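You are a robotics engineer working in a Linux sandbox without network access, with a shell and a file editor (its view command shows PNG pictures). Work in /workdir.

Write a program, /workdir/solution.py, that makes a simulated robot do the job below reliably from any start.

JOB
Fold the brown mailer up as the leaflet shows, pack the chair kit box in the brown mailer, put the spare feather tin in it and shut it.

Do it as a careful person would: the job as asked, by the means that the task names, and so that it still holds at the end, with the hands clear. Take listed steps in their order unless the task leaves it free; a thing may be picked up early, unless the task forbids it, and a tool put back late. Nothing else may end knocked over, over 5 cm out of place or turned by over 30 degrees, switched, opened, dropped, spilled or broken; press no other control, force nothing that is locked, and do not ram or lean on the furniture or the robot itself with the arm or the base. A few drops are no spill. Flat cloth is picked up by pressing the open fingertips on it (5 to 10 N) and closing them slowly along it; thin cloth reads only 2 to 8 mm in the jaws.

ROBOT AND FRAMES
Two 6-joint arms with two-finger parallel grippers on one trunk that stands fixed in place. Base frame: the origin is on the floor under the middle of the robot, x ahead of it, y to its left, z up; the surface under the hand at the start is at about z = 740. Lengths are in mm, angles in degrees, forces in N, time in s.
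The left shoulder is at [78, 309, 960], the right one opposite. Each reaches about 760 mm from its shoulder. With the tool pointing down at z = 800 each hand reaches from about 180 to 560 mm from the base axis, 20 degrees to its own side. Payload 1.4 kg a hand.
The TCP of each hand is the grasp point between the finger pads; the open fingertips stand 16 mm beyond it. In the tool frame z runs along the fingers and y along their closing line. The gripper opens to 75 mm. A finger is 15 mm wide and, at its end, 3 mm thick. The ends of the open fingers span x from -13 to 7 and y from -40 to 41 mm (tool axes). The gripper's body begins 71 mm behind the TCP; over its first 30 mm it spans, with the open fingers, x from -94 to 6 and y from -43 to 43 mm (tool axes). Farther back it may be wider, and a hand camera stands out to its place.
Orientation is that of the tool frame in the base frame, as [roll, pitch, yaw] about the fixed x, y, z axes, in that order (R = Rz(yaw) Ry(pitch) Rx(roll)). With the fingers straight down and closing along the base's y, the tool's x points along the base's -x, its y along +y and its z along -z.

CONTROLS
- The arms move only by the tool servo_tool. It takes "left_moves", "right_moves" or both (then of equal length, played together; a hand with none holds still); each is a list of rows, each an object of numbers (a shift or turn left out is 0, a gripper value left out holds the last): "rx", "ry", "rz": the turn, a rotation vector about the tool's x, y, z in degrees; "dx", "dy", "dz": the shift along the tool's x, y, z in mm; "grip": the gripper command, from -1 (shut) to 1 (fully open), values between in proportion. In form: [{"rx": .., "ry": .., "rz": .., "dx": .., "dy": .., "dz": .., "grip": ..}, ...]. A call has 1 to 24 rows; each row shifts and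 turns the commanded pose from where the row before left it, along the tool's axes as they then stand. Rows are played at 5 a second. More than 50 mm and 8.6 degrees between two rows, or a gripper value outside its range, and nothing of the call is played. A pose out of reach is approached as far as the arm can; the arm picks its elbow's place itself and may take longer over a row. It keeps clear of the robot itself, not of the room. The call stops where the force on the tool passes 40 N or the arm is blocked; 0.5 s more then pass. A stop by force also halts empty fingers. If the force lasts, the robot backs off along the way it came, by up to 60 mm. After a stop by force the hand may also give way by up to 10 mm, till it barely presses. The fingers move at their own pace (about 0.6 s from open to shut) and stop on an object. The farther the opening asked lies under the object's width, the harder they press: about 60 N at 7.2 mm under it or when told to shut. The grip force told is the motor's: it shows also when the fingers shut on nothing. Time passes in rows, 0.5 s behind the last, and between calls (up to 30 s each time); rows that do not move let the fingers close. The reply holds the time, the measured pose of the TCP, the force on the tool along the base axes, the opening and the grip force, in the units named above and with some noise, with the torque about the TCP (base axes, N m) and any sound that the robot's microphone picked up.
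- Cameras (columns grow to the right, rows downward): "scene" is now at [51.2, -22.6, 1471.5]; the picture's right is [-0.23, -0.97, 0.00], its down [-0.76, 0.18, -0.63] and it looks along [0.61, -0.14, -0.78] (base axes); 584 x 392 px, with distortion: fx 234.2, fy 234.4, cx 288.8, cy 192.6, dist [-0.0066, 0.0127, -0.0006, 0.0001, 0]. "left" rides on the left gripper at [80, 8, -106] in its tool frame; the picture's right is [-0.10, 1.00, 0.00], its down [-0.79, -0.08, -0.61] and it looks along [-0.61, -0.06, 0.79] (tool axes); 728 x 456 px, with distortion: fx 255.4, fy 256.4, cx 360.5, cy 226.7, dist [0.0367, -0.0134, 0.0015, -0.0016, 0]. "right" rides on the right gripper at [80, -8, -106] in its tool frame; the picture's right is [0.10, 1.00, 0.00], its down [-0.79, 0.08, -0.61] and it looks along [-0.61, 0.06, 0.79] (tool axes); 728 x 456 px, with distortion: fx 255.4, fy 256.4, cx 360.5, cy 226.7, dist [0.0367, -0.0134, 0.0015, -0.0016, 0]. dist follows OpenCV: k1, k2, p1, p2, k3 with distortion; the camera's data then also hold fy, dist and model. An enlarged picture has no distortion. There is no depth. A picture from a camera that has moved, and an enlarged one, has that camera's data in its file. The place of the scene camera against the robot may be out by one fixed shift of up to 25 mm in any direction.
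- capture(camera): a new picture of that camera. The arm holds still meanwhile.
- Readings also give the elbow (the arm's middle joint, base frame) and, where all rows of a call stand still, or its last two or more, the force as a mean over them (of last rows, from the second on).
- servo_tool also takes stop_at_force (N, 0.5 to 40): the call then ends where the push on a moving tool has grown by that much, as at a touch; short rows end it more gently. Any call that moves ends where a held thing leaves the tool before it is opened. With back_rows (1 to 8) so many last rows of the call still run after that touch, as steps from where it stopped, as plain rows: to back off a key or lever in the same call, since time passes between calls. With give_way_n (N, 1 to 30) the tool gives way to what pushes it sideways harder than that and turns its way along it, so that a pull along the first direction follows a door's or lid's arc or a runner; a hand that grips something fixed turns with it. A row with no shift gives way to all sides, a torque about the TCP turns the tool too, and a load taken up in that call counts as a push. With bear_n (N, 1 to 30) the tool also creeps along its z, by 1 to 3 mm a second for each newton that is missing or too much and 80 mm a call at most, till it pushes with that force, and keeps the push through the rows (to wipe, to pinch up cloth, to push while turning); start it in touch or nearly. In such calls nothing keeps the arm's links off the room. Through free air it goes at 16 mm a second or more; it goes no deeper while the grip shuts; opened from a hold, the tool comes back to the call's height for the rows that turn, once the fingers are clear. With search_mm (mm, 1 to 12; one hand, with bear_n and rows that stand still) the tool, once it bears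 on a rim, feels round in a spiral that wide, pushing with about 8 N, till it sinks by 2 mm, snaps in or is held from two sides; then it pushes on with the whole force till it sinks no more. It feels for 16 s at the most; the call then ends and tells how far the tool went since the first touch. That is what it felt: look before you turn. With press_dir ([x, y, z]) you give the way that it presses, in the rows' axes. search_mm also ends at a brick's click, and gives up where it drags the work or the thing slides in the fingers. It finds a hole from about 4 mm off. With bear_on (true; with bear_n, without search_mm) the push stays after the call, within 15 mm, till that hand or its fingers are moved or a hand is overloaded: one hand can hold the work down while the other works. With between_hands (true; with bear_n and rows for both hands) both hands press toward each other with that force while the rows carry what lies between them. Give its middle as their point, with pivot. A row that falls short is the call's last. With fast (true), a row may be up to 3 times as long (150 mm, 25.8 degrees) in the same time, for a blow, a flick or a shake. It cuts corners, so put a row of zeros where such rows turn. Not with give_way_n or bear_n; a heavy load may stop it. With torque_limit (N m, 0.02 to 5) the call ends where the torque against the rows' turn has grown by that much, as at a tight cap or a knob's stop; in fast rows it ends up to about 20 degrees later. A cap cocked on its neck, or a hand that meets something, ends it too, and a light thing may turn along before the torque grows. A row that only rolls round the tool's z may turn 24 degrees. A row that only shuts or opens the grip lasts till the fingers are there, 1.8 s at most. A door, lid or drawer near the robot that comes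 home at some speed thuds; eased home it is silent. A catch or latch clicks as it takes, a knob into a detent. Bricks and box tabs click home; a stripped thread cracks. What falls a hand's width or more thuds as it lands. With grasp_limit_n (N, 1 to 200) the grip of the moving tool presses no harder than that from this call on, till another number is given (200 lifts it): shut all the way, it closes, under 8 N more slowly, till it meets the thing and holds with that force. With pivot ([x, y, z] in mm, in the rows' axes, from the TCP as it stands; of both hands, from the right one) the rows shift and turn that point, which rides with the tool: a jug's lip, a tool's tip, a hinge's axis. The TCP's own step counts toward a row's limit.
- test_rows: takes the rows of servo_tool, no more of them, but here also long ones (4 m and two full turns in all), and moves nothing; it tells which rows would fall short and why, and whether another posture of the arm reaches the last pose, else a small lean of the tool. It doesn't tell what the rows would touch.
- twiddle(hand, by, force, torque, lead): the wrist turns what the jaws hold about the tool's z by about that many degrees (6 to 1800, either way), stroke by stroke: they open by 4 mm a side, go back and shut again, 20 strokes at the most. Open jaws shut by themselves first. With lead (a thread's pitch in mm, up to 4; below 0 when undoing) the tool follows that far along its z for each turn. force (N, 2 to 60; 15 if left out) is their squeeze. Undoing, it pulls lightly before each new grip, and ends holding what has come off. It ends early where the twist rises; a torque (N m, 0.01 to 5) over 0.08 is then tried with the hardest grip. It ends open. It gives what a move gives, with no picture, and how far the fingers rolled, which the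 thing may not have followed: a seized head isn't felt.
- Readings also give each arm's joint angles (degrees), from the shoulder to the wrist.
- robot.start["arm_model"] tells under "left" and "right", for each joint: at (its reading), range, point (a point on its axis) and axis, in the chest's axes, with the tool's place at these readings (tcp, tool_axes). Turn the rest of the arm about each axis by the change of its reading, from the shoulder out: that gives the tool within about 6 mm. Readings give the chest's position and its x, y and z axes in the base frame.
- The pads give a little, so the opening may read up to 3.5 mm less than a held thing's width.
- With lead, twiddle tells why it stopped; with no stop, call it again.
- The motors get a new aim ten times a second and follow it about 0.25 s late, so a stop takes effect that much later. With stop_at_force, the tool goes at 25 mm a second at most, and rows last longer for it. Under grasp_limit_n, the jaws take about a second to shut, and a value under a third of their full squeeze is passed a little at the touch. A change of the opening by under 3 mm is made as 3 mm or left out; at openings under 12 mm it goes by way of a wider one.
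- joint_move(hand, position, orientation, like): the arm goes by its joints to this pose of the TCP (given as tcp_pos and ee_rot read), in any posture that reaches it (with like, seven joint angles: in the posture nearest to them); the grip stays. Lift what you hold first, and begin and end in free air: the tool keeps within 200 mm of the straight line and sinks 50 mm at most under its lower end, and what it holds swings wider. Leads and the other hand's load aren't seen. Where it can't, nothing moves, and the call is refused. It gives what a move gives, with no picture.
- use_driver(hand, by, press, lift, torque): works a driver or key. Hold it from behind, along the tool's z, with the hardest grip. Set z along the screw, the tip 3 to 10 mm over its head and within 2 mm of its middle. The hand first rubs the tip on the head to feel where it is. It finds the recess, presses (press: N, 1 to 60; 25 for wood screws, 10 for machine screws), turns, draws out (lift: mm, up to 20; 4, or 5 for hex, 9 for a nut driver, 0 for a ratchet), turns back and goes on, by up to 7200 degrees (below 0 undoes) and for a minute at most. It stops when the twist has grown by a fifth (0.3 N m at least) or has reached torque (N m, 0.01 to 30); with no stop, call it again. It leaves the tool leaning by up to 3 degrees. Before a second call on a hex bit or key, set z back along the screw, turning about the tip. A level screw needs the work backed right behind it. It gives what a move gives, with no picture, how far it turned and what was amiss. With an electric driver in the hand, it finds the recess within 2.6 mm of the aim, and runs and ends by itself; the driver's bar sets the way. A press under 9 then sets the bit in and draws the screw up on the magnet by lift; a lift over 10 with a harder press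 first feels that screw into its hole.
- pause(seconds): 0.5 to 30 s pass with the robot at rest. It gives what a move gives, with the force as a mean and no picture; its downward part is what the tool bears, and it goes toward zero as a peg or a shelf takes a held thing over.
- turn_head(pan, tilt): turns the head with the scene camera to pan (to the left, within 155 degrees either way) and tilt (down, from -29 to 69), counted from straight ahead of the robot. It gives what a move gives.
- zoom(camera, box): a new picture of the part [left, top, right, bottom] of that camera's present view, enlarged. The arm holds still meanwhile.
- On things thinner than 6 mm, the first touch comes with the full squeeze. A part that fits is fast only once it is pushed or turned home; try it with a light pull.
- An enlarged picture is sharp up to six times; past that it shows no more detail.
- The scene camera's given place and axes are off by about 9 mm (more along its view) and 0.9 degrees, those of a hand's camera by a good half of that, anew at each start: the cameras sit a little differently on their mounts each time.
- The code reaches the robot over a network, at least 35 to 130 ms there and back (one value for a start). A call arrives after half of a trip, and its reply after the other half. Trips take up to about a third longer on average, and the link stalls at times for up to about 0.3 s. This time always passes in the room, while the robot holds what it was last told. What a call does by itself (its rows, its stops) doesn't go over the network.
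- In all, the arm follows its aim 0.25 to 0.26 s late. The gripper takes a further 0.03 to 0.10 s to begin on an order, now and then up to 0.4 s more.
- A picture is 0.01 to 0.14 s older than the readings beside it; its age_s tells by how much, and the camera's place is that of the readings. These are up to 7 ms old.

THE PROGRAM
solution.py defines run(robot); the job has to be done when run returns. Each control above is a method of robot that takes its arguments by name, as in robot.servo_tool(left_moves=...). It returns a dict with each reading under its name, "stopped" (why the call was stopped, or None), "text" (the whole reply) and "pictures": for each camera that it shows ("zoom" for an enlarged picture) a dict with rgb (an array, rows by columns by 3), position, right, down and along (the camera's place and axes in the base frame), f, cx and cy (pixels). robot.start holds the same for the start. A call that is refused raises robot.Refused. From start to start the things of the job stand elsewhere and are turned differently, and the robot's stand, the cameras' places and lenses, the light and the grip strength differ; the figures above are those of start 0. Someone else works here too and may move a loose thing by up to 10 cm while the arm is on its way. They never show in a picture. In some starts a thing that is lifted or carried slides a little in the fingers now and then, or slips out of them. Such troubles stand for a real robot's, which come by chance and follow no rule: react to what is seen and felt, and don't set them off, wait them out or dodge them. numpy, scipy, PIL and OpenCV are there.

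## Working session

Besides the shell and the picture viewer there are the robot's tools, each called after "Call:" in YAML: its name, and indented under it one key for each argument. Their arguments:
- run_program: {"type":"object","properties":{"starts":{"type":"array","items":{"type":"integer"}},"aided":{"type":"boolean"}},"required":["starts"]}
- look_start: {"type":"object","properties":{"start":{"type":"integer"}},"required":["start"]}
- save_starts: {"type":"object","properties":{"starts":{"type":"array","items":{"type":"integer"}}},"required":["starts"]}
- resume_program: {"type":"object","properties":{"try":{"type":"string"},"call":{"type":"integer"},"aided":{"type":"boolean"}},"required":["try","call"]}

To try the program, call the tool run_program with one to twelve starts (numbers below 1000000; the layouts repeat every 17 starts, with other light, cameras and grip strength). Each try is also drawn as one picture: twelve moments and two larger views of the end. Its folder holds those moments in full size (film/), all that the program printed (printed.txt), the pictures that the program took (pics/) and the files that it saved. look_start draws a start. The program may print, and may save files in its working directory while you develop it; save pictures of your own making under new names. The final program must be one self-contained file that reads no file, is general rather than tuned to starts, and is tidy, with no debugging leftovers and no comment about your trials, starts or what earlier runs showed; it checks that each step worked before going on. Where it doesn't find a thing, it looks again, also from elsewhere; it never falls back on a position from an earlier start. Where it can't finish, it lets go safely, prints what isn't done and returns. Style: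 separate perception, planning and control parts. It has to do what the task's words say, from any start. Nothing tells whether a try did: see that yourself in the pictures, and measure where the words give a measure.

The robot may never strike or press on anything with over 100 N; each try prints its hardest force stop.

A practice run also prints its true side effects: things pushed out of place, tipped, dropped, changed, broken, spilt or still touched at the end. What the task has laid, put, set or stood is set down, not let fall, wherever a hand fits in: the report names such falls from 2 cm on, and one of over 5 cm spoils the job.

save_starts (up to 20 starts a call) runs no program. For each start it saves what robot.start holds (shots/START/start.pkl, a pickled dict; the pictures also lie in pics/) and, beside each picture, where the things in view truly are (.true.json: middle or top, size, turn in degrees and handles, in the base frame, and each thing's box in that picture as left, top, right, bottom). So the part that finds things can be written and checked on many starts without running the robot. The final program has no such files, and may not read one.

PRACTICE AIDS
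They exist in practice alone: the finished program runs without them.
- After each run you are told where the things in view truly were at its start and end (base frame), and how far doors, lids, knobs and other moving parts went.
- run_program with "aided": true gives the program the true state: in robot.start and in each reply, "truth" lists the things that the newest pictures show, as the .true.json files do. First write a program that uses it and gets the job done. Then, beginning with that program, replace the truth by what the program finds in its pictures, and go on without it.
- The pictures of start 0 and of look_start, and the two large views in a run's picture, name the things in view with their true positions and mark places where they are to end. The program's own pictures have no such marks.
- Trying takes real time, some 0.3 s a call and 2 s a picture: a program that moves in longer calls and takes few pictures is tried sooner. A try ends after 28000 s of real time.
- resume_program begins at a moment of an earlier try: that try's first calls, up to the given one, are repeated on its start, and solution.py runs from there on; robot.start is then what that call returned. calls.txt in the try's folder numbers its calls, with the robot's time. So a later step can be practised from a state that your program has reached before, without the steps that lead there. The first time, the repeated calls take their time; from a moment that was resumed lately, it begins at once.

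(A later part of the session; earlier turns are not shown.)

Call:
run_program:
  starts: [182,183,184,185,186,187,188,189,190,191,192,193]

```text
start 182: the program ran to its end; ended at 888 s after 370 calls; force stops 0; side effects: none; picture: runs/135_start182/film.png
truly, at the start (base frame, mm): brown mailer middle [329.0, -244.0, 741.0], turned -91.0 degrees; chair kit box middle [233.0, 151.0, 751.0], turned 85.0 degrees; brown mailer inside top [333.0, -244.0, 743.0], turned -91.0 degrees; spare feather tin middle [364.0, 66.0, 749.0], turned -46.0 degrees; brown mailer left inner wall middle [333.0, -38.0, 741.0], turned to -0.0 degrees (shut 90.0, open 0.0); brown mailer left wall top middle [332.0, -72.0, 741.0], turned to -0.0 degrees (shut 90.0, open 0.0); brown mailer left outer wall middle [331.0, -108.0, 741.0], turned to -0.0 degrees (shut 90.0, open 0.0); brown mailer left front ear middle [249.0, -120.0, 741.0], turned to -0.0 degrees (shut 90.0, open 0.0); brown mailer front wall middle [245.0, -243.0, 741.0], turned to 0.0 degrees (shut 90.0, open 0.0); brown mailer back wall middle [413.0, -246.0, 741.0], turned to -0.0 degrees (shut 90.0, open 0.0); brown mailer left back ear middle [414.0, -123.0, 741.0], turned to 0.0 degrees (shut 90.0, open 0.0); brown mailer right outer wall middle [327.0, -380.0, 741.0], turned to -0.0 degrees (shut 90.0, open 0.0); brown mailer right front ear middle [245.0, -366.0, 741.0], turned to -0.0 degrees (shut 90.0, open 0.0); brown mailer right back ear middle [410.0, -368.0, 741.0], turned to 0.0 degrees (shut 90.0, open 0.0); brown mailer lid middle [496.0, -247.0, 741.0], turned to -0.0 degrees (shut 90.0, open 0.0); brown mailer right wall top middle [326.0, -416.0, 741.0], turned to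 -0.0 degrees (shut 90.0, open 0.0)
truly, at the end (base frame, mm): brown mailer middle [358.0, -74.0, 741.0], turned -74.0 degrees; spare feather tin middle [343.0, -25.0, 752.0], turned -60.0 degrees; brown mailer right wall top middle [386.0, -171.0, 806.0], turned to 91.0 degrees (shut 90.0, open 0.0); brown mailer right outer wall middle [387.0, -174.0, 774.0], turned to 89.6 degrees (shut 90.0, open 0.0); brown mailer right inner wall middle [385.0, -167.0, 775.0], turned to 88.4 degrees (shut 90.0, open 0.0); brown mailer right lid wing middle [385.0, -158.0, 781.0], turned to 100.0 degrees (shut 90.0, open 0.0)
truly, parts that move: brown mailer left inner wall turns from 90 (shut) to 0 (open) degrees: -0 at the start, -0 to 109.2 on the way, 85.8 at the end; brown mailer left wall top turns from 90 (shut) to 0 (open) degrees: -0 at the start, -0 to 98.9 on the way, 93.6 at the end; brown mailer left outer wall turns from 90 (shut) to 0 (open) degrees: -0 at the start, -0.1 to 90.4 on the way, 89.6 at the end; brown mailer left front ear turns from 90 (shut) to 0 (open) degrees: -0 at the start, -0 to 152 on the way, 89.4 at the end; brown mailer front wall turns from 90 (shut) to 0 (open) degrees: 0 at the start, 0 to 130.7 on the way, 89.2 at the end; brown mailer back wall turns from 90 (shut) to 0 (open) degrees: -0 at the start, -0.1 to 160.8 on the way, 91.2 at the end; brown mailer left back ear turns from 90 (shut) to 0 (open) degrees: 0 at the start, -72.2 to 144.9 on the way, 89.5 at the end; brown mailer right outer wall turns from 90 (shut) to 0 (open) degrees: -0 at the start, -0 to 90.4 on the way, 89.6 at the end
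The mailer is folded, packed and shut.

start 183: the program ran to its end; ended at 973 s after 400 calls; force stops 0; side effects: none; picture: runs/135_start183/film.png
truly, at the start (base frame, mm): brown mailer middle [357.0, -107.0, 741.0], turned -42.0 degrees; chair kit box middle [374.0, 287.0, 751.0], turned 113.0 degrees; brown mailer inside top [360.0, -104.0, 743.0], turned -42.0 degrees; spare feather tin middle [321.0, 175.0, 749.0], turned -100.0 degrees; brown mailer front wall middle [301.0, -169.0, 741.0], turned to 0.0 degrees (shut 90.0, open 0.0); brown mailer left front ear middle [211.0, -86.0, 741.0], turned to -0.0 degrees (shut 90.0, open 0.0); brown mailer left outer wall middle [256.0, -16.0, 741.0], turned to -0.0 degrees (shut 90.0, open 0.0); brown mailer back wall middle [414.0, -44.0, 741.0], turned to -0.0 degrees (shut 90.0, open 0.0); brown mailer left wall top middle [230.0, 8.0, 741.0], turned to -0.0 degrees (shut 90.0, open 0.0); brown mailer left back ear middle [322.0, 37.0, 741.0], turned to 0.0 degrees (shut 90.0, open 0.0); brown mailer right front ear middle [393.0, -250.0, 741.0], turned to -0.0 degrees (shut 90.0, open 0.0); brown mailer right outer wall middle [458.0, -198.0, 741.0], turned to -0.0 degrees (shut 90.0, open 0.0); brown mailer left inner wall middle [204.0, 32.0, 741.0], turned to -0.0 degrees (shut 90.0, open 0.0); brown mailer right back ear middle [504.0, -127.0, 741.0], turned to 0.0 degrees (shut 90.0, open 0.0); brown mailer lid middle [469.0, 17.0, 741.0], turned to -0.0 degrees (shut 90.0, open 0.0); brown mailer right wall top middle [485.0, -222.0, 741.0], turned to -0.0 degrees (shut 90.0, open 0.0)
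truly, at the end (base frame, mm): brown mailer middle [351.0, -63.0, 741.0], turned -71.0 degrees; spare feather tin middle [329.0, -10.0, 752.0], turned -54.0 degrees; brown mailer right wall top middle [383.0, -157.0, 807.0], turned to 89.9 degrees (shut 90.0, open 0.0)
truly, parts that move: brown mailer front wall turns from 90 (shut) to 0 (open) degrees: 0 at the start, 0 to 129.6 on the way, 89.2 at the end; brown mailer left front ear turns from 90 (shut) to 0 (open) degrees: -0 at the start, -0 to 152.6 on the way, 89.4 at the end; brown mailer left outer wall turns from 90 (shut) to 0 (open) degrees: -0 at the start, -0.1 to 90.4 on the way, 89.6 at the end; brown mailer back wall turns from 90 (shut) to 0 (open) degrees: -0 at the start, -0.1 to 160.1 on the way, 91.2 at the end; brown mailer left wall top turns from 90 (shut) to 0 (open) degrees: -0 at the start, -0 to 99 on the way, 93.2 at the end; brown mailer left back ear turns from 90 (shut) to 0 (open) degrees: 0 at the start, -68.8 to 152.7 on the way, 89.5 at the end; brown mailer right front ear turns from 90 (shut) to 0 (open) degrees: -0 at the start, -0.8 to 151.3 on the way, 89.4 at the end; brown mailer right outer wall turns from 90 (shut) to 0 (open) degrees: -0 at the start, -0 to 90.4 on the way, 89.6 at the end
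The mailer is folded, packed and shut.

start 184: the program ran to its end; ended at 879 s after 355 calls; force stops 0; side effects: none; picture: runs/135_start184/film.png
truly, at the start (base frame, mm): brown mailer middle [326.0, -97.0, 741.0], turned -95.0 degrees; chair kit box middle [296.0, 391.0, 751.0], turned -1.0 degrees; brown mailer inside top [330.0, -97.0, 743.0], turned -95.0 degrees; spare feather tin middle [230.0, 296.0, 749.0], turned -84.0 degrees; mailer leaflet middle [561.0, 343.0, 873.0], turned -90.0 degrees; brown mailer right inner wall middle [309.0, -303.0, 741.0], turned to -0.0 degrees (shut 90.0, open 0.0); brown mailer right wall top middle [312.0, -268.0, 741.0], turned to -0.0 degrees (shut 90.0, open 0.0); brown mailer right outer wall middle [315.0, -232.0, 741.0], turned to -0.0 degrees (shut 90.0, open 0.0); brown mailer right front ear middle [234.0, -212.0, 741.0], turned to -0.0 degrees (shut 90.0, open 0.0); brown mailer right back ear middle [398.0, -225.0, 741.0], turned to 0.0 degrees (shut 90.0, open 0.0); brown mailer left inner wall middle [342.0, 110.0, 741.0], turned to -0.0 degrees (shut 90.0, open 0.0); brown mailer left wall top middle [339.0, 75.0, 741.0], turned to -0.0 degrees (shut 90.0, open 0.0); brown mailer right lid wing middle [482.0, -225.0, 741.0], turned to 0.0 degrees (shut 90.0, open 0.0); brown mailer left outer wall middle [336.0, 39.0, 741.0], turned to -0.0 degrees (shut 90.0, open 0.0); brown mailer left back ear middle [418.0, 19.0, 741.0], turned to 0.0 degrees (shut 90.0, open 0.0); brown mailer left front ear middle [253.0, 32.0, 741.0], turned to -0.0 degrees (shut 90.0, open 0.0)
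truly, at the end (base frame, mm): brown mailer middle [360.0, -67.0, 741.0], turned -72.0 degrees; spare feather tin middle [341.0, -11.0, 752.0], turned -61.0 degrees; mailer leaflet middle [561.0, 343.0, 873.0], turned -90.0 degrees; brown mailer right wall top middle [390.0, -162.0, 806.0], turned to 90.6 degrees (shut 90.0, open 0.0)
truly, parts that move: brown mailer right inner wall turns from 90 (shut) to 0 (open) degrees: -0 at the start, -0.1 to 110.1 on the way, 88.8 at the end; brown mailer right wall top turns from 90 (shut) to 0 (open) degrees: -0 at the start, -0.1 to 97.9 on the way, 90.6 at the end; brown mailer right outer wall turns from 90 (shut) to 0 (open) degrees: -0 at the start, -0 to 90.4 on the way, 89.6 at the end; brown mailer right front ear turns from 90 (shut) to 0 (open) degrees: -0 at the start, -0 to 149.7 on the way, 89.4 at the end; brown mailer right back ear turns from 90 (shut) to 0 (open) degrees: 0 at the start, -70.9 to 150.9 on the way, 89.4 at the end; brown mailer left inner wall turns from 90 (shut) to 0 (open) degrees: -0 at the start, -0 to 109.7 on the way, 86.2 at the end; brown mailer left wall top turns from 90 (shut) to 0 (open) degrees: -0 at the start, -0.1 to 99.4 on the way, 93.2 at the end; brown mailer right lid wing turns from 90 (shut) to 0 (open) degrees: 0 at the start, 0 to 172 on the way, 99.9 at the end
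Trouble in the step "pack the tin": the left hand was stopped: stopped in row 7 (left hand): the held thing left the tool; the commanded pose is now the measured one
The mailer is folded, packed and shut.

start 185: the program ran to its end; ended at 1006 s after 429 calls; force stops 1, the hardest at 40 N; side effects: none; picture: runs/135_start185/film.png
truly, at the start (base frame, mm): brown mailer middle [264.0, -251.0, 741.0], turned -67.0 degrees; chair kit box middle [335.0, 213.0, 751.0], turned 108.0 degrees; brown mailer inside top [268.0, -250.0, 743.0], turned -67.0 degrees; spare feather tin middle [201.0, 95.0, 749.0], turned -12.0 degrees; brown mailer right back ear middle [389.0, -331.0, 741.0], turned to 0.0 degrees (shut 90.0, open 0.0); brown mailer right outer wall middle [318.0, -376.0, 741.0], turned to -0.0 degrees (shut 90.0, open 0.0); brown mailer back wall middle [341.0, -218.0, 741.0], turned to -0.0 degrees (shut 90.0, open 0.0); brown mailer right wall top middle [333.0, -409.0, 741.0], turned to -0.0 degrees (shut 90.0, open 0.0); brown mailer left inner wall middle [182.0, -61.0, 741.0], turned to -0.0 degrees (shut 90.0, open 0.0); brown mailer right lid wing middle [463.0, -291.0, 741.0], turned to 0.0 degrees (shut 90.0, open 0.0); brown mailer right front ear middle [237.0, -396.0, 741.0], turned to -0.0 degrees (shut 90.0, open 0.0); brown mailer right inner wall middle [346.0, -441.0, 741.0], turned to -0.0 degrees (shut 90.0, open 0.0); brown mailer left back ear middle [291.0, -106.0, 741.0], turned to 0.0 degrees (shut 90.0, open 0.0); brown mailer left lid wing middle [370.0, -79.0, 741.0], turned to 0.0 degrees (shut 90.0, open 0.0); brown mailer left wall top middle [196.0, -93.0, 741.0], turned to -0.0 degrees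 (shut 90.0, open 0.0); brown mailer lid middle [417.0, -185.0, 741.0], turned to -0.0 degrees (shut 90.0, open 0.0)
truly, at the end (base frame, mm): brown mailer middle [357.0, -70.0, 741.0], turned -74.0 degrees; spare feather tin middle [338.0, -18.0, 752.0], turned 18.0 degrees; brown mailer right wall top middle [385.0, -167.0, 807.0], turned to 89.1 degrees (shut 90.0, open 0.0)
truly, parts that move: brown mailer right back ear turns from 90 (shut) to 0 (open) degrees: 0 at the start, -73.1 to 149.3 on the way, 89.4 at the end; brown mailer right outer wall turns from 90 (shut) to 0 (open) degrees: -0 at the start, -0 to 90.4 on the way, 89.6 at the end; brown mailer back wall turns from 90 (shut) to 0 (open) degrees: -0 at the start, -0.1 to 161.1 on the way, 91.2 at the end; brown mailer right wall top turns from 90 (shut) to 0 (open) degrees: -0 at the start, -0.1 to 97.9 on the way, 89.1 at the end; brown mailer left inner wall turns from 90 (shut) to 0 (open) degrees: -0 at the start, -0 to 110.1 on the way, 97.8 at the end; brown mailer right lid wing turns from 90 (shut) to 0 (open) degrees: 0 at the start, 0 to 172 on the way, 100 at the end; brown mailer right front ear turns from 90 (shut) to 0 (open) degrees: -0 at the start, -1.8 to 149.5 on the way, 89.4 at the end; brown mailer right inner wall turns from 90 (shut) to 0 (open) degrees: -0 at the start, -0.1 to 110.1 on the way, 90.1 at the end
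Trouble in the step "fold the front wall up": the right hand was stopped: stopped in row 6 (right hand): the force on the tool passed its limit at 40 N (the readings are from after the stop); the commanded pose is now the measured one
Trouble in the step "pack the tin": the tin is not where it was
The mailer is folded, packed and shut.

start 186: the program ran to its end; ended at 1019 s after 402 calls; force stops 0; side effects: none; picture: runs/135_start186/film.png
truly, at the start (base frame, mm): brown mailer middle [348.0, -336.0, 741.0], turned -46.0 degrees; chair kit box middle [364.0, 134.0, 751.0], turned -43.0 degrees; brown mailer inside top [351.0, -334.0, 743.0], turned -46.0 degrees; spare feather tin middle [375.0, 30.0, 749.0], turned -55.0 degrees; brown mailer front wall middle [287.0, -394.0, 741.0], turned to 0.0 degrees (shut 90.0, open 0.0); brown mailer left front ear middle [203.0, -304.0, 741.0], turned to -0.0 degrees (shut 90.0, open 0.0); brown mailer right front ear middle [372.0, -482.0, 741.0], turned to -0.0 degrees (shut 90.0, open 0.0); brown mailer left outer wall middle [254.0, -238.0, 741.0], turned to -0.0 degrees (shut 90.0, open 0.0); brown mailer back wall middle [409.0, -278.0, 741.0], turned to -0.0 degrees (shut 90.0, open 0.0); brown mailer right outer wall middle [441.0, -435.0, 741.0], turned to -0.0 degrees (shut 90.0, open 0.0); brown mailer left wall top middle [229.0, -212.0, 741.0], turned to -0.0 degrees (shut 90.0, open 0.0); brown mailer left back ear middle [323.0, -191.0, 741.0], turned to 0.0 degrees (shut 90.0, open 0.0); brown mailer right wall top middle [466.0, -461.0, 741.0], turned to -0.0 degrees (shut 90.0, open 0.0); brown mailer left inner wall middle [205.0, -187.0, 741.0], turned to -0.0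 degrees (shut 90.0, open 0.0); brown mailer right back ear middle [492.0, -368.0, 741.0], turned to 0.0 degrees (shut 90.0, open 0.0); mailer leaflet middle [593.0, 175.0, 873.0], turned -100.0 degrees
truly, at the end (base frame, mm): brown mailer middle [361.0, -72.0, 741.0], turned -72.0 degrees; spare feather tin middle [341.0, -20.0, 752.0], turned -9.0 degrees; brown mailer right wall top middle [392.0, -167.0, 806.0], turned to 90.8 degrees (shut 90.0, open 0.0); brown mailer right outer wall middle [393.0, -170.0, 774.0], turned to 89.6 degrees (shut 90.0, open 0.0); brown mailer right inner wall middle [391.0, -163.0, 775.0], turned to 88.5 degrees (shut 90.0, open 0.0)
truly, parts that move: brown mailer front wall turns from 90 (shut) to 0 (open) degrees: 0 at the start, 0 to 136.4 on the way, 89.2 at the end; brown mailer left front ear turns from 90 (shut) to 0 (open) degrees: -0 at the start, -2.3 to 148.1 on the way, 89.4 at the end; brown mailer right front ear turns from 90 (shut) to 0 (open) degrees: -0 at the start, -2.4 to 150.9 on the way, 89.4 at the end; brown mailer left outer wall turns from 90 (shut) to 0 (open) degrees: -0 at the start, -0.1 to 90.4 on the way, 89.6 at the end; brown mailer back wall turns from 90 (shut) to 0 (open) degrees: -0 at the start, -0.1 to 160.6 on the way, 91.2 at the end; brown mailer right outer wall turns from 90 (shut) to 0 (open) degrees: -0 at the start, -0 to 90.4 on the way, 89.6 at the end; brown mailer left wall top turns from 90 (shut) to 0 (open) degrees: -0 at the start, -0 to 99.1 on the way, 92.8 at the end; brown mailer left back ear turns from 90 (shut) to 0 (open) degrees: 0 at the start, -71.7 to 146.7 on the way, 89.5 at the end
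Trouble in the step "fold the back wall up": the left hand fell short
The mailer is folded, packed and shut.

start 187: the program ran to its end; ended at 879 s after 354 calls; force stops 0; side effects: none; picture: runs/135_start187/film.png
truly, at the start (base frame, mm): brown mailer middle [408.0, -193.0, 741.0], turned -100.0 degrees; chair kit box middle [512.0, 184.0, 751.0], turned -18.0 degrees; brown mailer inside top [412.0, -193.0, 743.0], turned -100.0 degrees; spare feather tin middle [347.0, 88.0, 749.0], turned -21.0 degrees; brown mailer front wall middle [326.0, -178.0, 741.0], turned to 0.0 degrees (shut 90.0, open 0.0); brown mailer right front ear middle [306.0, -299.0, 741.0], turned to -0.0 degrees (shut 90.0, open 0.0); brown mailer left front ear middle [349.0, -58.0, 741.0], turned to -0.0 degrees (shut 90.0, open 0.0); brown mailer right outer wall middle [384.0, -327.0, 741.0], turned to -0.0 degrees (shut 90.0, open 0.0); brown mailer left outer wall middle [433.0, -59.0, 741.0], turned to -0.0 degrees (shut 90.0, open 0.0); brown mailer right wall top middle [378.0, -362.0, 741.0], turned to -0.0 degrees (shut 90.0, open 0.0); brown mailer back wall middle [491.0, -208.0, 741.0], turned to -0.0 degrees (shut 90.0, open 0.0); brown mailer left wall top middle [439.0, -24.0, 741.0], turned to -0.0 degrees (shut 90.0, open 0.0); brown mailer right inner wall middle [372.0, -396.0, 741.0], turned to -0.0 degrees (shut 90.0, open 0.0); brown mailer right back ear middle [468.0, -328.0, 741.0], turned to 0.0 degrees (shut 90.0, open 0.0); brown mailer left back ear middle [511.0, -87.0, 741.0], turned to 0.0 degrees (shut 90.0, open 0.0); brown mailer left inner wall middle [445.0, 11.0, 741.0], turned to -0.0 degrees (shut 90.0, open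 0.0)
truly, at the end (base frame, mm): brown mailer middle [355.0, -78.0, 741.0], turned -73.0 degrees; spare feather tin middle [336.0, -24.0, 752.0], turned -35.0 degrees; brown mailer right wall top middle [384.0, -174.0, 806.0], turned to 91.2 degrees (shut 90.0, open 0.0)
truly, parts that move: brown mailer front wall turns from 90 (shut) to 0 (open) degrees: 0 at the start, 0 to 132.6 on the way, 89.2 at the end; brown mailer right front ear turns from 90 (shut) to 0 (open) degrees: -0 at the start, -0.1 to 151 on the way, 89.4 at the end; brown mailer left front ear turns from 90 (shut) to 0 (open) degrees: -0 at the start, -0.1 to 156.9 on the way, 89.5 at the end; brown mailer right outer wall turns from 90 (shut) to 0 (open) degrees: -0 at the start, -0.3 to 90.4 on the way, 89.6 at the end; brown mailer left outer wall turns from 90 (shut) to 0 (open) degrees: -0 at the start, -0.1 to 90.4 on the way, 89.6 at the end; brown mailer right wall top turns from 90 (shut) to 0 (open) degrees: -0 at the start, -0.2 to 98 on the way, 91.2 at the end; brown mailer back wall turns from 90 (shut) to 0 (open) degrees: -0 at the start, -0.1 to 158.6 on the way, 91.2 at the end; brown mailer left wall top turns from 90 (shut) to 0 (open) degrees: -0 at the start, -0 to 98 on the way, 92.8 at the end
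The mailer is folded, packed and shut.

start 188: the program ran to its end; ended at 952 s after 375 calls; force stops 0; side effects: none; picture: runs/135_start188/film.png
truly, at the start (base frame, mm): brown mailer middle [457.0, -191.0, 741.0], turned -156.0 degrees; chair kit box middle [481.0, 236.0, 751.0], turned 123.0 degrees; brown mailer inside top [458.0, -195.0, 743.0], turned -156.0 degrees; spare feather tin middle [430.0, 114.0, 749.0], turned -138.0 degrees; brown mailer right lid wing middle [419.0, -390.0, 741.0], turned to 0.0 degrees (shut 90.0, open 0.0); brown mailer right inner wall middle [268.0, -276.0, 741.0], turned to -0.0 degrees (shut 90.0, open 0.0); brown mailer right back ear middle [378.0, -317.0, 741.0], turned to 0.0 degrees (shut 90.0, open 0.0); brown mailer right wall top middle [300.0, -261.0, 741.0], turned to -0.0 degrees (shut 90.0, open 0.0); brown mailer right outer wall middle [332.0, -247.0, 741.0], turned to -0.0 degrees (shut 90.0, open 0.0); brown mailer lid middle [525.0, -343.0, 741.0], turned to -0.0 degrees (shut 90.0, open 0.0); brown mailer tuck flap middle [557.0, -415.0, 741.0], turned to -0.0 degrees (shut 90.0, open 0.0); brown mailer right front ear middle [311.0, -166.0, 741.0], turned to -0.0 degrees (shut 90.0, open 0.0); brown mailer back wall middle [491.0, -268.0, 741.0], turned to -0.0 degrees (shut 90.0, open 0.0); mailer leaflet middle [669.0, 198.0, 873.0], turned -94.0 degrees
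truly, at the end (base frame, mm): brown mailer middle [356.0, -72.0, 741.0], turned -74.0 degrees; spare feather tin middle [343.0, -24.0, 752.0], turned -153.0 degrees; brown mailer right wall top middle [384.0, -169.0, 807.0], turned to 90.0 degrees (shut 90.0, open 0.0)
truly, parts that move: brown mailer right lid wing turns from 90 (shut) to 0 (open) degrees: 0 at the start, 0 to 172 on the way, 99.5 at the end; brown mailer right inner wall turns from 90 (shut) to 0 (open) degrees: -0 at the start, -0.1 to 110.8 on the way, 89.3 at the end; brown mailer right back ear turns from 90 (shut) to 0 (open) degrees: 0 at the start, -62.7 to 153.1 on the way, 89.4 at the end; brown mailer right wall top turns from 90 (shut) to 0 (open) degrees: -0 at the start, -0.1 to 98.9 on the way, 90 at the end; brown mailer right outer wall turns from 90 (shut) to 0 (open) degrees: -0 at the start, -0 to 90.4 on the way, 89.6 at the end; brown mailer lid turns from 90 (shut) to 0 (open) degrees: -0 at the start, -47.1 to 91.5 on the way, 91.5 at the end; brown mailer tuck flap turns from 90 (shut) to 0 (open) degrees: -0 at the start, -0.9 to 126 on the way, 88.1 at the end; brown mailer right front ear turns from 90 (shut) to 0 (open) degrees: -0 at the start, -2.7 to 149.9 on the way, 89.4 at the end
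Trouble in the step "fold the back wall up": the mailer does not look as expected
The mailer is folded, packed and shut.

start 189: the program ran to its end; ended at 919 s after 375 calls; force stops 0; side effects: none; picture: runs/135_start189/film.png
truly, at the start (base frame, mm): brown mailer middle [306.0, -139.0, 741.0], turned -99.0 degrees; chair kit box middle [374.0, 238.0, 751.0], turned 49.0 degrees; brown mailer inside top [310.0, -140.0, 743.0], turned -99.0 degrees; spare feather tin middle [234.0, 107.0, 749.0], turned 80.0 degrees; brown mailer left inner wall middle [338.0, 65.0, 741.0], turned to 0.0 degrees (shut 90.0, open 0.0); brown mailer left wall top middle [332.0, 31.0, 741.0], turned to 0.0 degrees (shut 90.0, open 0.0); brown mailer left outer wall middle [327.0, -5.0, 741.0], turned to 0.0 degrees (shut 90.0, open 0.0); brown mailer left front ear middle [243.0, -5.0, 741.0], turned to -0.0 degrees (shut 90.0, open 0.0); brown mailer back wall middle [389.0, -152.0, 741.0], turned to -0.0 degrees (shut 90.0, open 0.0); brown mailer front wall middle [223.0, -126.0, 741.0], turned to -0.0 degrees (shut 90.0, open 0.0); brown mailer left back ear middle [406.0, -31.0, 741.0], turned to 0.0 degrees (shut 90.0, open 0.0); brown mailer right outer wall middle [285.0, -273.0, 741.0], turned to -0.0 degrees (shut 90.0, open 0.0); brown mailer right back ear middle [369.0, -273.0, 742.0], turned to 0.0 degrees (shut 90.0, open 0.0); brown mailer right front ear middle [206.0, -247.0, 742.0], turned to 0.0 degrees (shut 90.0, open 0.0); mailer leaflet middle [580.0, 190.0, 873.0], turned -92.0 degrees; brown mailer lid middle [471.0, -165.0, 741.0], turned to -0.0 degrees (shut 90.0, open 0.0)
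truly, at the end (base frame, mm): brown mailer middle [356.0, -67.0, 741.0], turned -72.0 degrees; spare feather tin middle [341.0, -19.0, 752.0], turned 127.0 degrees; brown mailer right wall top middle [387.0, -162.0, 807.0], turned to 88.8 degrees (shut 90.0, open 0.0); brown mailer right outer wall middle [388.0, -166.0, 774.0], turned to 89.6 degrees (shut 90.0, open 0.0)
truly, parts that move: brown mailer left inner wall turns from 90 (shut) to 0 (open) degrees: 0 at the start, 0 to 112.9 on the way, 92.2 at the end; brown mailer left wall top turns from 90 (shut) to 0 (open) degrees: 0 at the start, -0.1 to 98.8 on the way, 87.1 at the end; brown mailer left outer wall turns from 90 (shut) to 0 (open) degrees: 0 at the start, -0.1 to 90.4 on the way, 89.6 at the end; brown mailer left front ear turns from 90 (shut) to 0 (open) degrees: -0 at the start, -0.1 to 151.1 on the way, 89.4 at the end; brown mailer back wall turns from 90 (shut) to 0 (open) degrees: -0 at the start, -0.1 to 161.1 on the way, 91.2 at the end; brown mailer front wall turns from 90 (shut) to 0 (open) degrees: -0 at the start, -0 to 132.1 on the way, 89.2 at the end; brown mailer left back ear turns from 90 (shut) to 0 (open) degrees: 0 at the start, -72.5 to 150.1 on the way, 89.5 at the end; brown mailer right outer wall turns from 90 (shut) to 0 (open) degrees: -0 at the start, -0 to 90.4 on the way, 89.6 at the end
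The mailer is folded, packed and shut.

start 190: the program ran to its end; ended at 880 s after 361 calls; force stops 0; side effects: none; picture: runs/135_start190/film.png
truly, at the start (base frame, mm): brown mailer middle [274.0, -166.0, 741.0], turned -85.0 degrees; chair kit box middle [263.0, 306.0, 751.0], turned 100.0 degrees; brown mailer inside top [278.0, -165.0, 743.0], turned -85.0 degrees; spare feather tin middle [278.0, 143.0, 749.0], turned -159.0 degrees; brown mailer left inner wall middle [255.0, 40.0, 741.0], turned to -0.0 degrees (shut 90.0, open 0.0); brown mailer left wall top middle [259.0, 6.0, 741.0], turned to -0.0 degrees (shut 90.0, open 0.0); brown mailer back wall middle [358.0, -158.0, 741.0], turned to -0.0 degrees (shut 90.0, open 0.0); brown mailer left outer wall middle [262.0, -30.0, 741.0], turned to -0.0 degrees (shut 90.0, open 0.0); brown mailer left back ear middle [345.0, -36.0, 741.0], turned to 0.0 degrees (shut 90.0, open 0.0); brown mailer front wall middle [190.0, -173.0, 741.0], turned to 0.0 degrees (shut 90.0, open 0.0); brown mailer lid middle [440.0, -151.0, 741.0], turned to -0.0 degrees (shut 90.0, open 0.0); brown mailer right back ear middle [367.0, -280.0, 741.0], turned to 0.0 degrees (shut 90.0, open 0.0); brown mailer left lid wing middle [429.0, -36.0, 741.0], turned to 0.0 degrees (shut 90.0, open 0.0); brown mailer left front ear middle [181.0, -51.0, 741.0], turned to -0.0 degrees (shut 90.0, open 0.0); brown mailer right outer wall middle [286.0, -301.0, 741.0], turned to -0.0 degrees (shut 90.0, open 0.0); brown mailer right front ear middle [203.0, -295.0, 741.0], turned to -0.0 degrees (shut 90.0, open 0.0)
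truly, at the end (base frame, mm): brown mailer middle [361.0, -67.0, 741.0], turned -73.0 degrees; chair kit box middle [367.0, -91.0, 754.0], turned 108.0 degrees; spare feather tin middle [343.0, -18.0, 752.0], turned -113.0 degrees; brown mailer right wall top middle [391.0, -163.0, 806.0], turned to 91.1 degrees (shut 90.0, open 0.0)
truly, parts that move: brown mailer left inner wall turns from 90 (shut) to 0 (open) degrees: -0 at the start, -0.1 to 97.4 on the way, 86.1 at the end; brown mailer left wall top turns from 90 (shut) to 0 (open) degrees: -0 at the start, -0.1 to 99.3 on the way, 93.3 at the end; brown mailer back wall turns from 90 (shut) to 0 (open) degrees: -0 at the start, -0.3 to 159.5 on the way, 91.2 at the end; brown mailer left outer wall turns from 90 (shut) to 0 (open) degrees: -0 at the start, -0.1 to 90.4 on the way, 89.6 at the end; brown mailer left back ear turns from 90 (shut) to 0 (open) degrees: 0 at the start, -66.2 to 151.6 on the way, 89.5 at the end; brown mailer front wall turns from 90 (shut) to 0 (open) degrees: 0 at the start, 0 to 131.8 on the way, 89.2 at the end; brown mailer lid turns from 90 (shut) to 0 (open) degrees: -0 at the start, -48.5 to 91.5 on the way, 91.5 at the end; brown mailer right back ear turns from 90 (shut) to 0 (open) degrees: 0 at the start, -66.2 to 151.8 on the way, 89.4 at the end
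Trouble in the step "fold the left back ear in": the left hand fell short
The mailer is folded, packed and shut.

start 191: the program ran to its end; ended at 820 s after 335 calls; force stops 0; side effects: none; picture: runs/135_start191/film.png
truly, at the start (base frame, mm): brown mailer middle [349.0, -184.0, 741.0], turned -112.0 degrees; chair kit box middle [295.0, 55.0, 751.0], turned 150.0 degrees; brown mailer inside top [353.0, -185.0, 743.0], turned -112.0 degrees; spare feather tin middle [256.0, 201.0, 749.0], turned 142.0 degrees; brown mailer left front ear middle [318.0, -39.0, 741.0], turned to -0.0 degrees (shut 90.0, open 0.0); brown mailer front wall middle [272.0, -153.0, 741.0], turned to 0.0 degrees (shut 90.0, open 0.0); brown mailer left inner wall middle [426.0, 8.0, 741.0], turned to -0.0 degrees (shut 90.0, open 0.0); brown mailer left wall top middle [413.0, -24.0, 741.0], turned to -0.0 degrees (shut 90.0, open 0.0); brown mailer left outer wall middle [400.0, -57.0, 741.0], turned to -0.0 degrees (shut 90.0, open 0.0); brown mailer right front ear middle [227.0, -267.0, 741.0], turned to -0.0 degrees (shut 90.0, open 0.0); brown mailer right outer wall middle [299.0, -310.0, 741.0], turned to -0.0 degrees (shut 90.0, open 0.0); brown mailer back wall middle [428.0, -215.0, 741.0], turned to -0.0 degrees (shut 90.0, open 0.0); brown mailer right wall top middle [286.0, -343.0, 741.0], turned to -0.0 degrees (shut 90.0, open 0.0); brown mailer right back ear middle [381.0, -328.0, 741.0], turned to 0.0 degrees (shut 90.0, open 0.0); brown mailer left back ear middle [471.0, -100.0, 741.0], turned to 0.0 degrees (shut 90.0, open 0.0); brown mailer right inner wall middle [273.0, -376.0, 741.0], turned to -0.0 degrees (shut 90.0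, open 0.0)
truly, at the end (base frame, mm): brown mailer middle [358.0, -64.0, 741.0], turned -73.0 degrees; chair kit box middle [364.0, -88.0, 754.0], turned 108.0 degrees; spare feather tin middle [338.0, -14.0, 752.0], turned 127.0 degrees; brown mailer right front ear middle [360.0, -168.0, 773.0], turned to 89.4 degrees (shut 90.0, open 0.0); brown mailer right wall top middle [388.0, -160.0, 807.0], turned to 89.9 degrees (shut 90.0, open 0.0); brown mailer right outer wall middle [389.0, -163.0, 774.0], turned to 89.6 degrees (shut 90.0, open 0.0)
truly, parts that move: brown mailer left front ear turns from 90 (shut) to 0 (open) degrees: -0 at the start, -4.6 to 149.2 on the way, 89.4 at the end; brown mailer front wall turns from 90 (shut) to 0 (open) degrees: 0 at the start, 0 to 138 on the way, 89.2 at the end; brown mailer left inner wall turns from 90 (shut) to 0 (open) degrees: -0 at the start, -0 to 108.3 on the way, 85.9 at the end; brown mailer left wall top turns from 90 (shut) to 0 (open) degrees: -0 at the start, -0.1 to 99.1 on the way, 93.4 at the end; brown mailer left outer wall turns from 90 (shut) to 0 (open) degrees: -0 at the start, -0.1 to 90.4 on the way, 89.6 at the end; brown mailer right front ear turns from 90 (shut) to 0 (open) degrees: -0 at the start, -4.6 to 150.7 on the way, 89.4 at the end; brown mailer right outer wall turns from 90 (shut) to 0 (open) degrees: -0 at the start, -0 to 90.4 on the way, 89.6 at the end; brown mailer back wall turns from 90 (shut) to 0 (open) degrees: -0 at the start, -0.2 to 159.5 on the way, 91.2 at the end
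The mailer is folded, packed and shut.

start 192: the program ran to its end; ended at 866 s after 354 calls; force stops 0; side effects: none; picture: runs/135_start192/film.png
truly, at the start (base frame, mm): brown mailer middle [333.0, -86.0, 741.0], turned -104.0 degrees; chair kit box middle [415.0, 236.0, 751.0], turned 153.0 degrees; brown mailer inside top [337.0, -87.0, 743.0], turned -104.0 degrees; spare feather tin middle [224.0, 109.0, 749.0], turned 67.0 degrees; brown mailer front wall middle [252.0, -66.0, 741.0], turned to 0.0 degrees (shut 90.0, open 0.0); brown mailer back wall middle [415.0, -107.0, 741.0], turned to -0.0 degrees (shut 90.0, open 0.0); brown mailer right outer wall middle [300.0, -218.0, 741.0], turned to -0.0 degrees (shut 90.0, open 0.0); brown mailer right front ear middle [223.0, -185.0, 741.0], turned to -0.0 degrees (shut 90.0, open 0.0); brown mailer right back ear middle [383.0, -225.0, 741.0], turned to 0.0 degrees (shut 90.0, open 0.0); brown mailer left inner wall middle [384.0, 114.0, 741.0], turned to -0.0 degrees (shut 90.0, open 0.0); brown mailer right wall top middle [291.0, -253.0, 741.0], turned to -0.0 degrees (shut 90.0, open 0.0); brown mailer left wall top middle [375.0, 80.0, 741.0], turned to -0.0 degrees (shut 90.0, open 0.0); brown mailer left outer wall middle [366.0, 46.0, 741.0], turned to -0.0 degrees (shut 90.0, open 0.0); brown mailer left front ear middle [283.0, 53.0, 741.0], turned to -0.0 degrees (shut 90.0, open 0.0); brown mailer lid middle [494.0, -127.0, 741.0], turned to -0.0 degrees (shut 90.0, open 0.0); brown mailer right inner wall middle [282.0, -287.0, 741.0], turned to -0.0 degrees (shut 90.0, open 0.0)
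truly, at the end (base frame, mm): brown mailer middle [371.0, -69.0, 741.0], turned -70.0 degrees; spare feather tin middle [349.0, -15.0, 752.0], turned 86.0 degrees; brown mailer right wall top middle [405.0, -164.0, 806.0], turned to 91.4 degrees (shut 90.0, open 0.0); mailer leaflet middle [597.0, 348.0, 873.0], turned -90.0 degrees; brown mailer right outer wall middle [406.0, -167.0, 774.0], turned to 89.6 degrees (shut 90.0, open 0.0)
truly, parts that move: brown mailer front wall turns from 90 (shut) to 0 (open) degrees: 0 at the start, 0 to 128.2 on the way, 89.2 at the end; brown mailer back wall turns from 90 (shut) to 0 (open) degrees: -0 at the start, -0.1 to 157.2 on the way, 91.2 at the end; brown mailer right outer wall turns from 90 (shut) to 0 (open) degrees: -0 at the start, -0 to 90.4 on the way, 89.6 at the end; brown mailer right front ear turns from 90 (shut) to 0 (open) degrees: -0 at the start, -0 to 150.2 on the way, 89.4 at the end; brown mailer right back ear turns from 90 (shut) to 0 (open) degrees: 0 at the start, -59.1 to 153.2 on the way, 89.4 at the end; brown mailer left inner wall turns from 90 (shut) to 0 (open) degrees: -0 at the start, -0.1 to 112.4 on the way, 86 at the end; brown mailer right wall top turns from 90 (shut) to 0 (open) degrees: -0 at the start, -0.1 to 98.1 on the way, 91.4 at the end; brown mailer left wall top turns from 90 (shut) to 0 (open) degrees: -0 at the start, -0.1 to 98.8 on the way, 93.3 at the end
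The mailer is folded, packed and shut.

start 193: the program ran to its end; ended at 953 s after 384 calls; force stops 0; side effects: none; picture: runs/135_start193/film.png
truly, at the start (base frame, mm): brown mailer middle [439.0, -318.0, 741.0], turned -112.0 degrees; chair kit box middle [381.0, 185.0, 751.0], turned 158.0 degrees; brown mailer inside top [442.0, -320.0, 743.0], turned -112.0 degrees; spare feather tin middle [475.0, -39.0, 749.0], turned -115.0 degrees; brown mailer front wall middle [361.0, -287.0, 741.0], turned to 0.0 degrees (shut 90.0, open 0.0); brown mailer right front ear middle [316.0, -401.0, 741.0], turned to -0.0 degrees (shut 90.0, open 0.0); brown mailer left front ear middle [408.0, -174.0, 741.0], turned to -0.0 degrees (shut 90.0, open 0.0); brown mailer right outer wall middle [388.0, -444.0, 741.0], turned to -0.0 degrees (shut 90.0, open 0.0); brown mailer left outer wall middle [489.0, -192.0, 741.0], turned to -0.0 degrees (shut 90.0, open 0.0); brown mailer right wall top middle [374.0, -478.0, 741.0], turned to -0.0 degrees (shut 90.0, open 0.0); brown mailer left wall top middle [503.0, -159.0, 741.0], turned to -0.0 degrees (shut 90.0, open 0.0); brown mailer back wall middle [517.0, -350.0, 741.0], turned to -0.0 degrees (shut 90.0, open 0.0); brown mailer right inner wall middle [361.0, -510.0, 741.0], turned to -0.0 degrees (shut 90.0, open 0.0); brown mailer right back ear middle [469.0, -463.0, 741.0], turned to 0.0 degrees (shut 90.0, open 0.0); brown mailer left inner wall middle [516.0, -126.0, 741.0], turned to -0.0 degrees (shut 90.0, open 0.0); brown mailer left back ear middle [561.0, -235.0, 741.0], turned to 0.0 degrees (shut 90.0, open 0.0)
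truly, at the end (base frame, mm): brown mailer middle [363.0, -72.0, 741.0], turned -73.0 degrees; spare feather tin middle [347.0, -24.0, 752.0], turned -129.0 degrees; brown mailer right wall top middle [392.0, -168.0, 807.0], turned to 89.5 degrees (shut 90.0, open 0.0)
truly, parts that move: brown mailer front wall turns from 90 (shut) to 0 (open) degrees: 0 at the start, 0 to 132.5 on the way, 89.2 at the end; brown mailer right front ear turns from 90 (shut) to 0 (open) degrees: -0 at the start, -0.1 to 150.2 on the way, 89.4 at the end; brown mailer left front ear turns from 90 (shut) to 0 (open) degrees: -0 at the start, -0 to 156.8 on the way, 89.5 at the end; brown mailer right outer wall turns from 90 (shut) to 0 (open) degrees: -0 at the start, -0 to 90.4 on the way, 89.6 at the end; brown mailer left outer wall turns from 90 (shut) to 0 (open) degrees: -0 at the start, -0.1 to 90.4 on the way, 89.6 at the end; brown mailer right wall top turns from 90 (shut) to 0 (open) degrees: -0 at the start, -0.1 to 98.2 on the way, 89.5 at the end; brown mailer left wall top turns from 90 (shut) to 0 (open) degrees: -0 at the start, -0.1 to 98.2 on the way, 93.5 at the end; brown mailer back wall turns from 90 (shut) to 0 (open) degrees: -0 at the start, -0.1 to 160.7 on the way, 91.2 at the end
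The mailer is folded, packed and shut.
```

```bash
cd /workdir; cp solution.py work/final_v135.py; cd work; cat endz.py; python endz.py 135; ls ../runs/135_start182
```

```text
import sys,glob,re
from PIL import Image, ImageDraw
run=sys.argv[1];ds=sorted(glob.glob('/workdir/runs/%s_start*'%run));W,H=438,294
o=Image.new('RGB',(W*4,H*((len(ds)+3)//4)))
for i,d in enumerate(ds):
    fs=sorted(glob.glob(d+'/pics/*zoom.png'),key=lambda f:int(re.search(r'(\d+)_zoom',f).group(1)))
    im=Image.open(fs[-1]).convert('RGB').resize((W,H));ImageDraw.Draw(im).text((4,4),d.split('_')[-1]+' '+fs[-1].split('/')[-1],fill=(255,0,0));o.paste(im,(W*(i%4),H*(i//4)))
o.save('m1.png')
calls.txt
film
film.png
pics
printed.txt
solution.py
```

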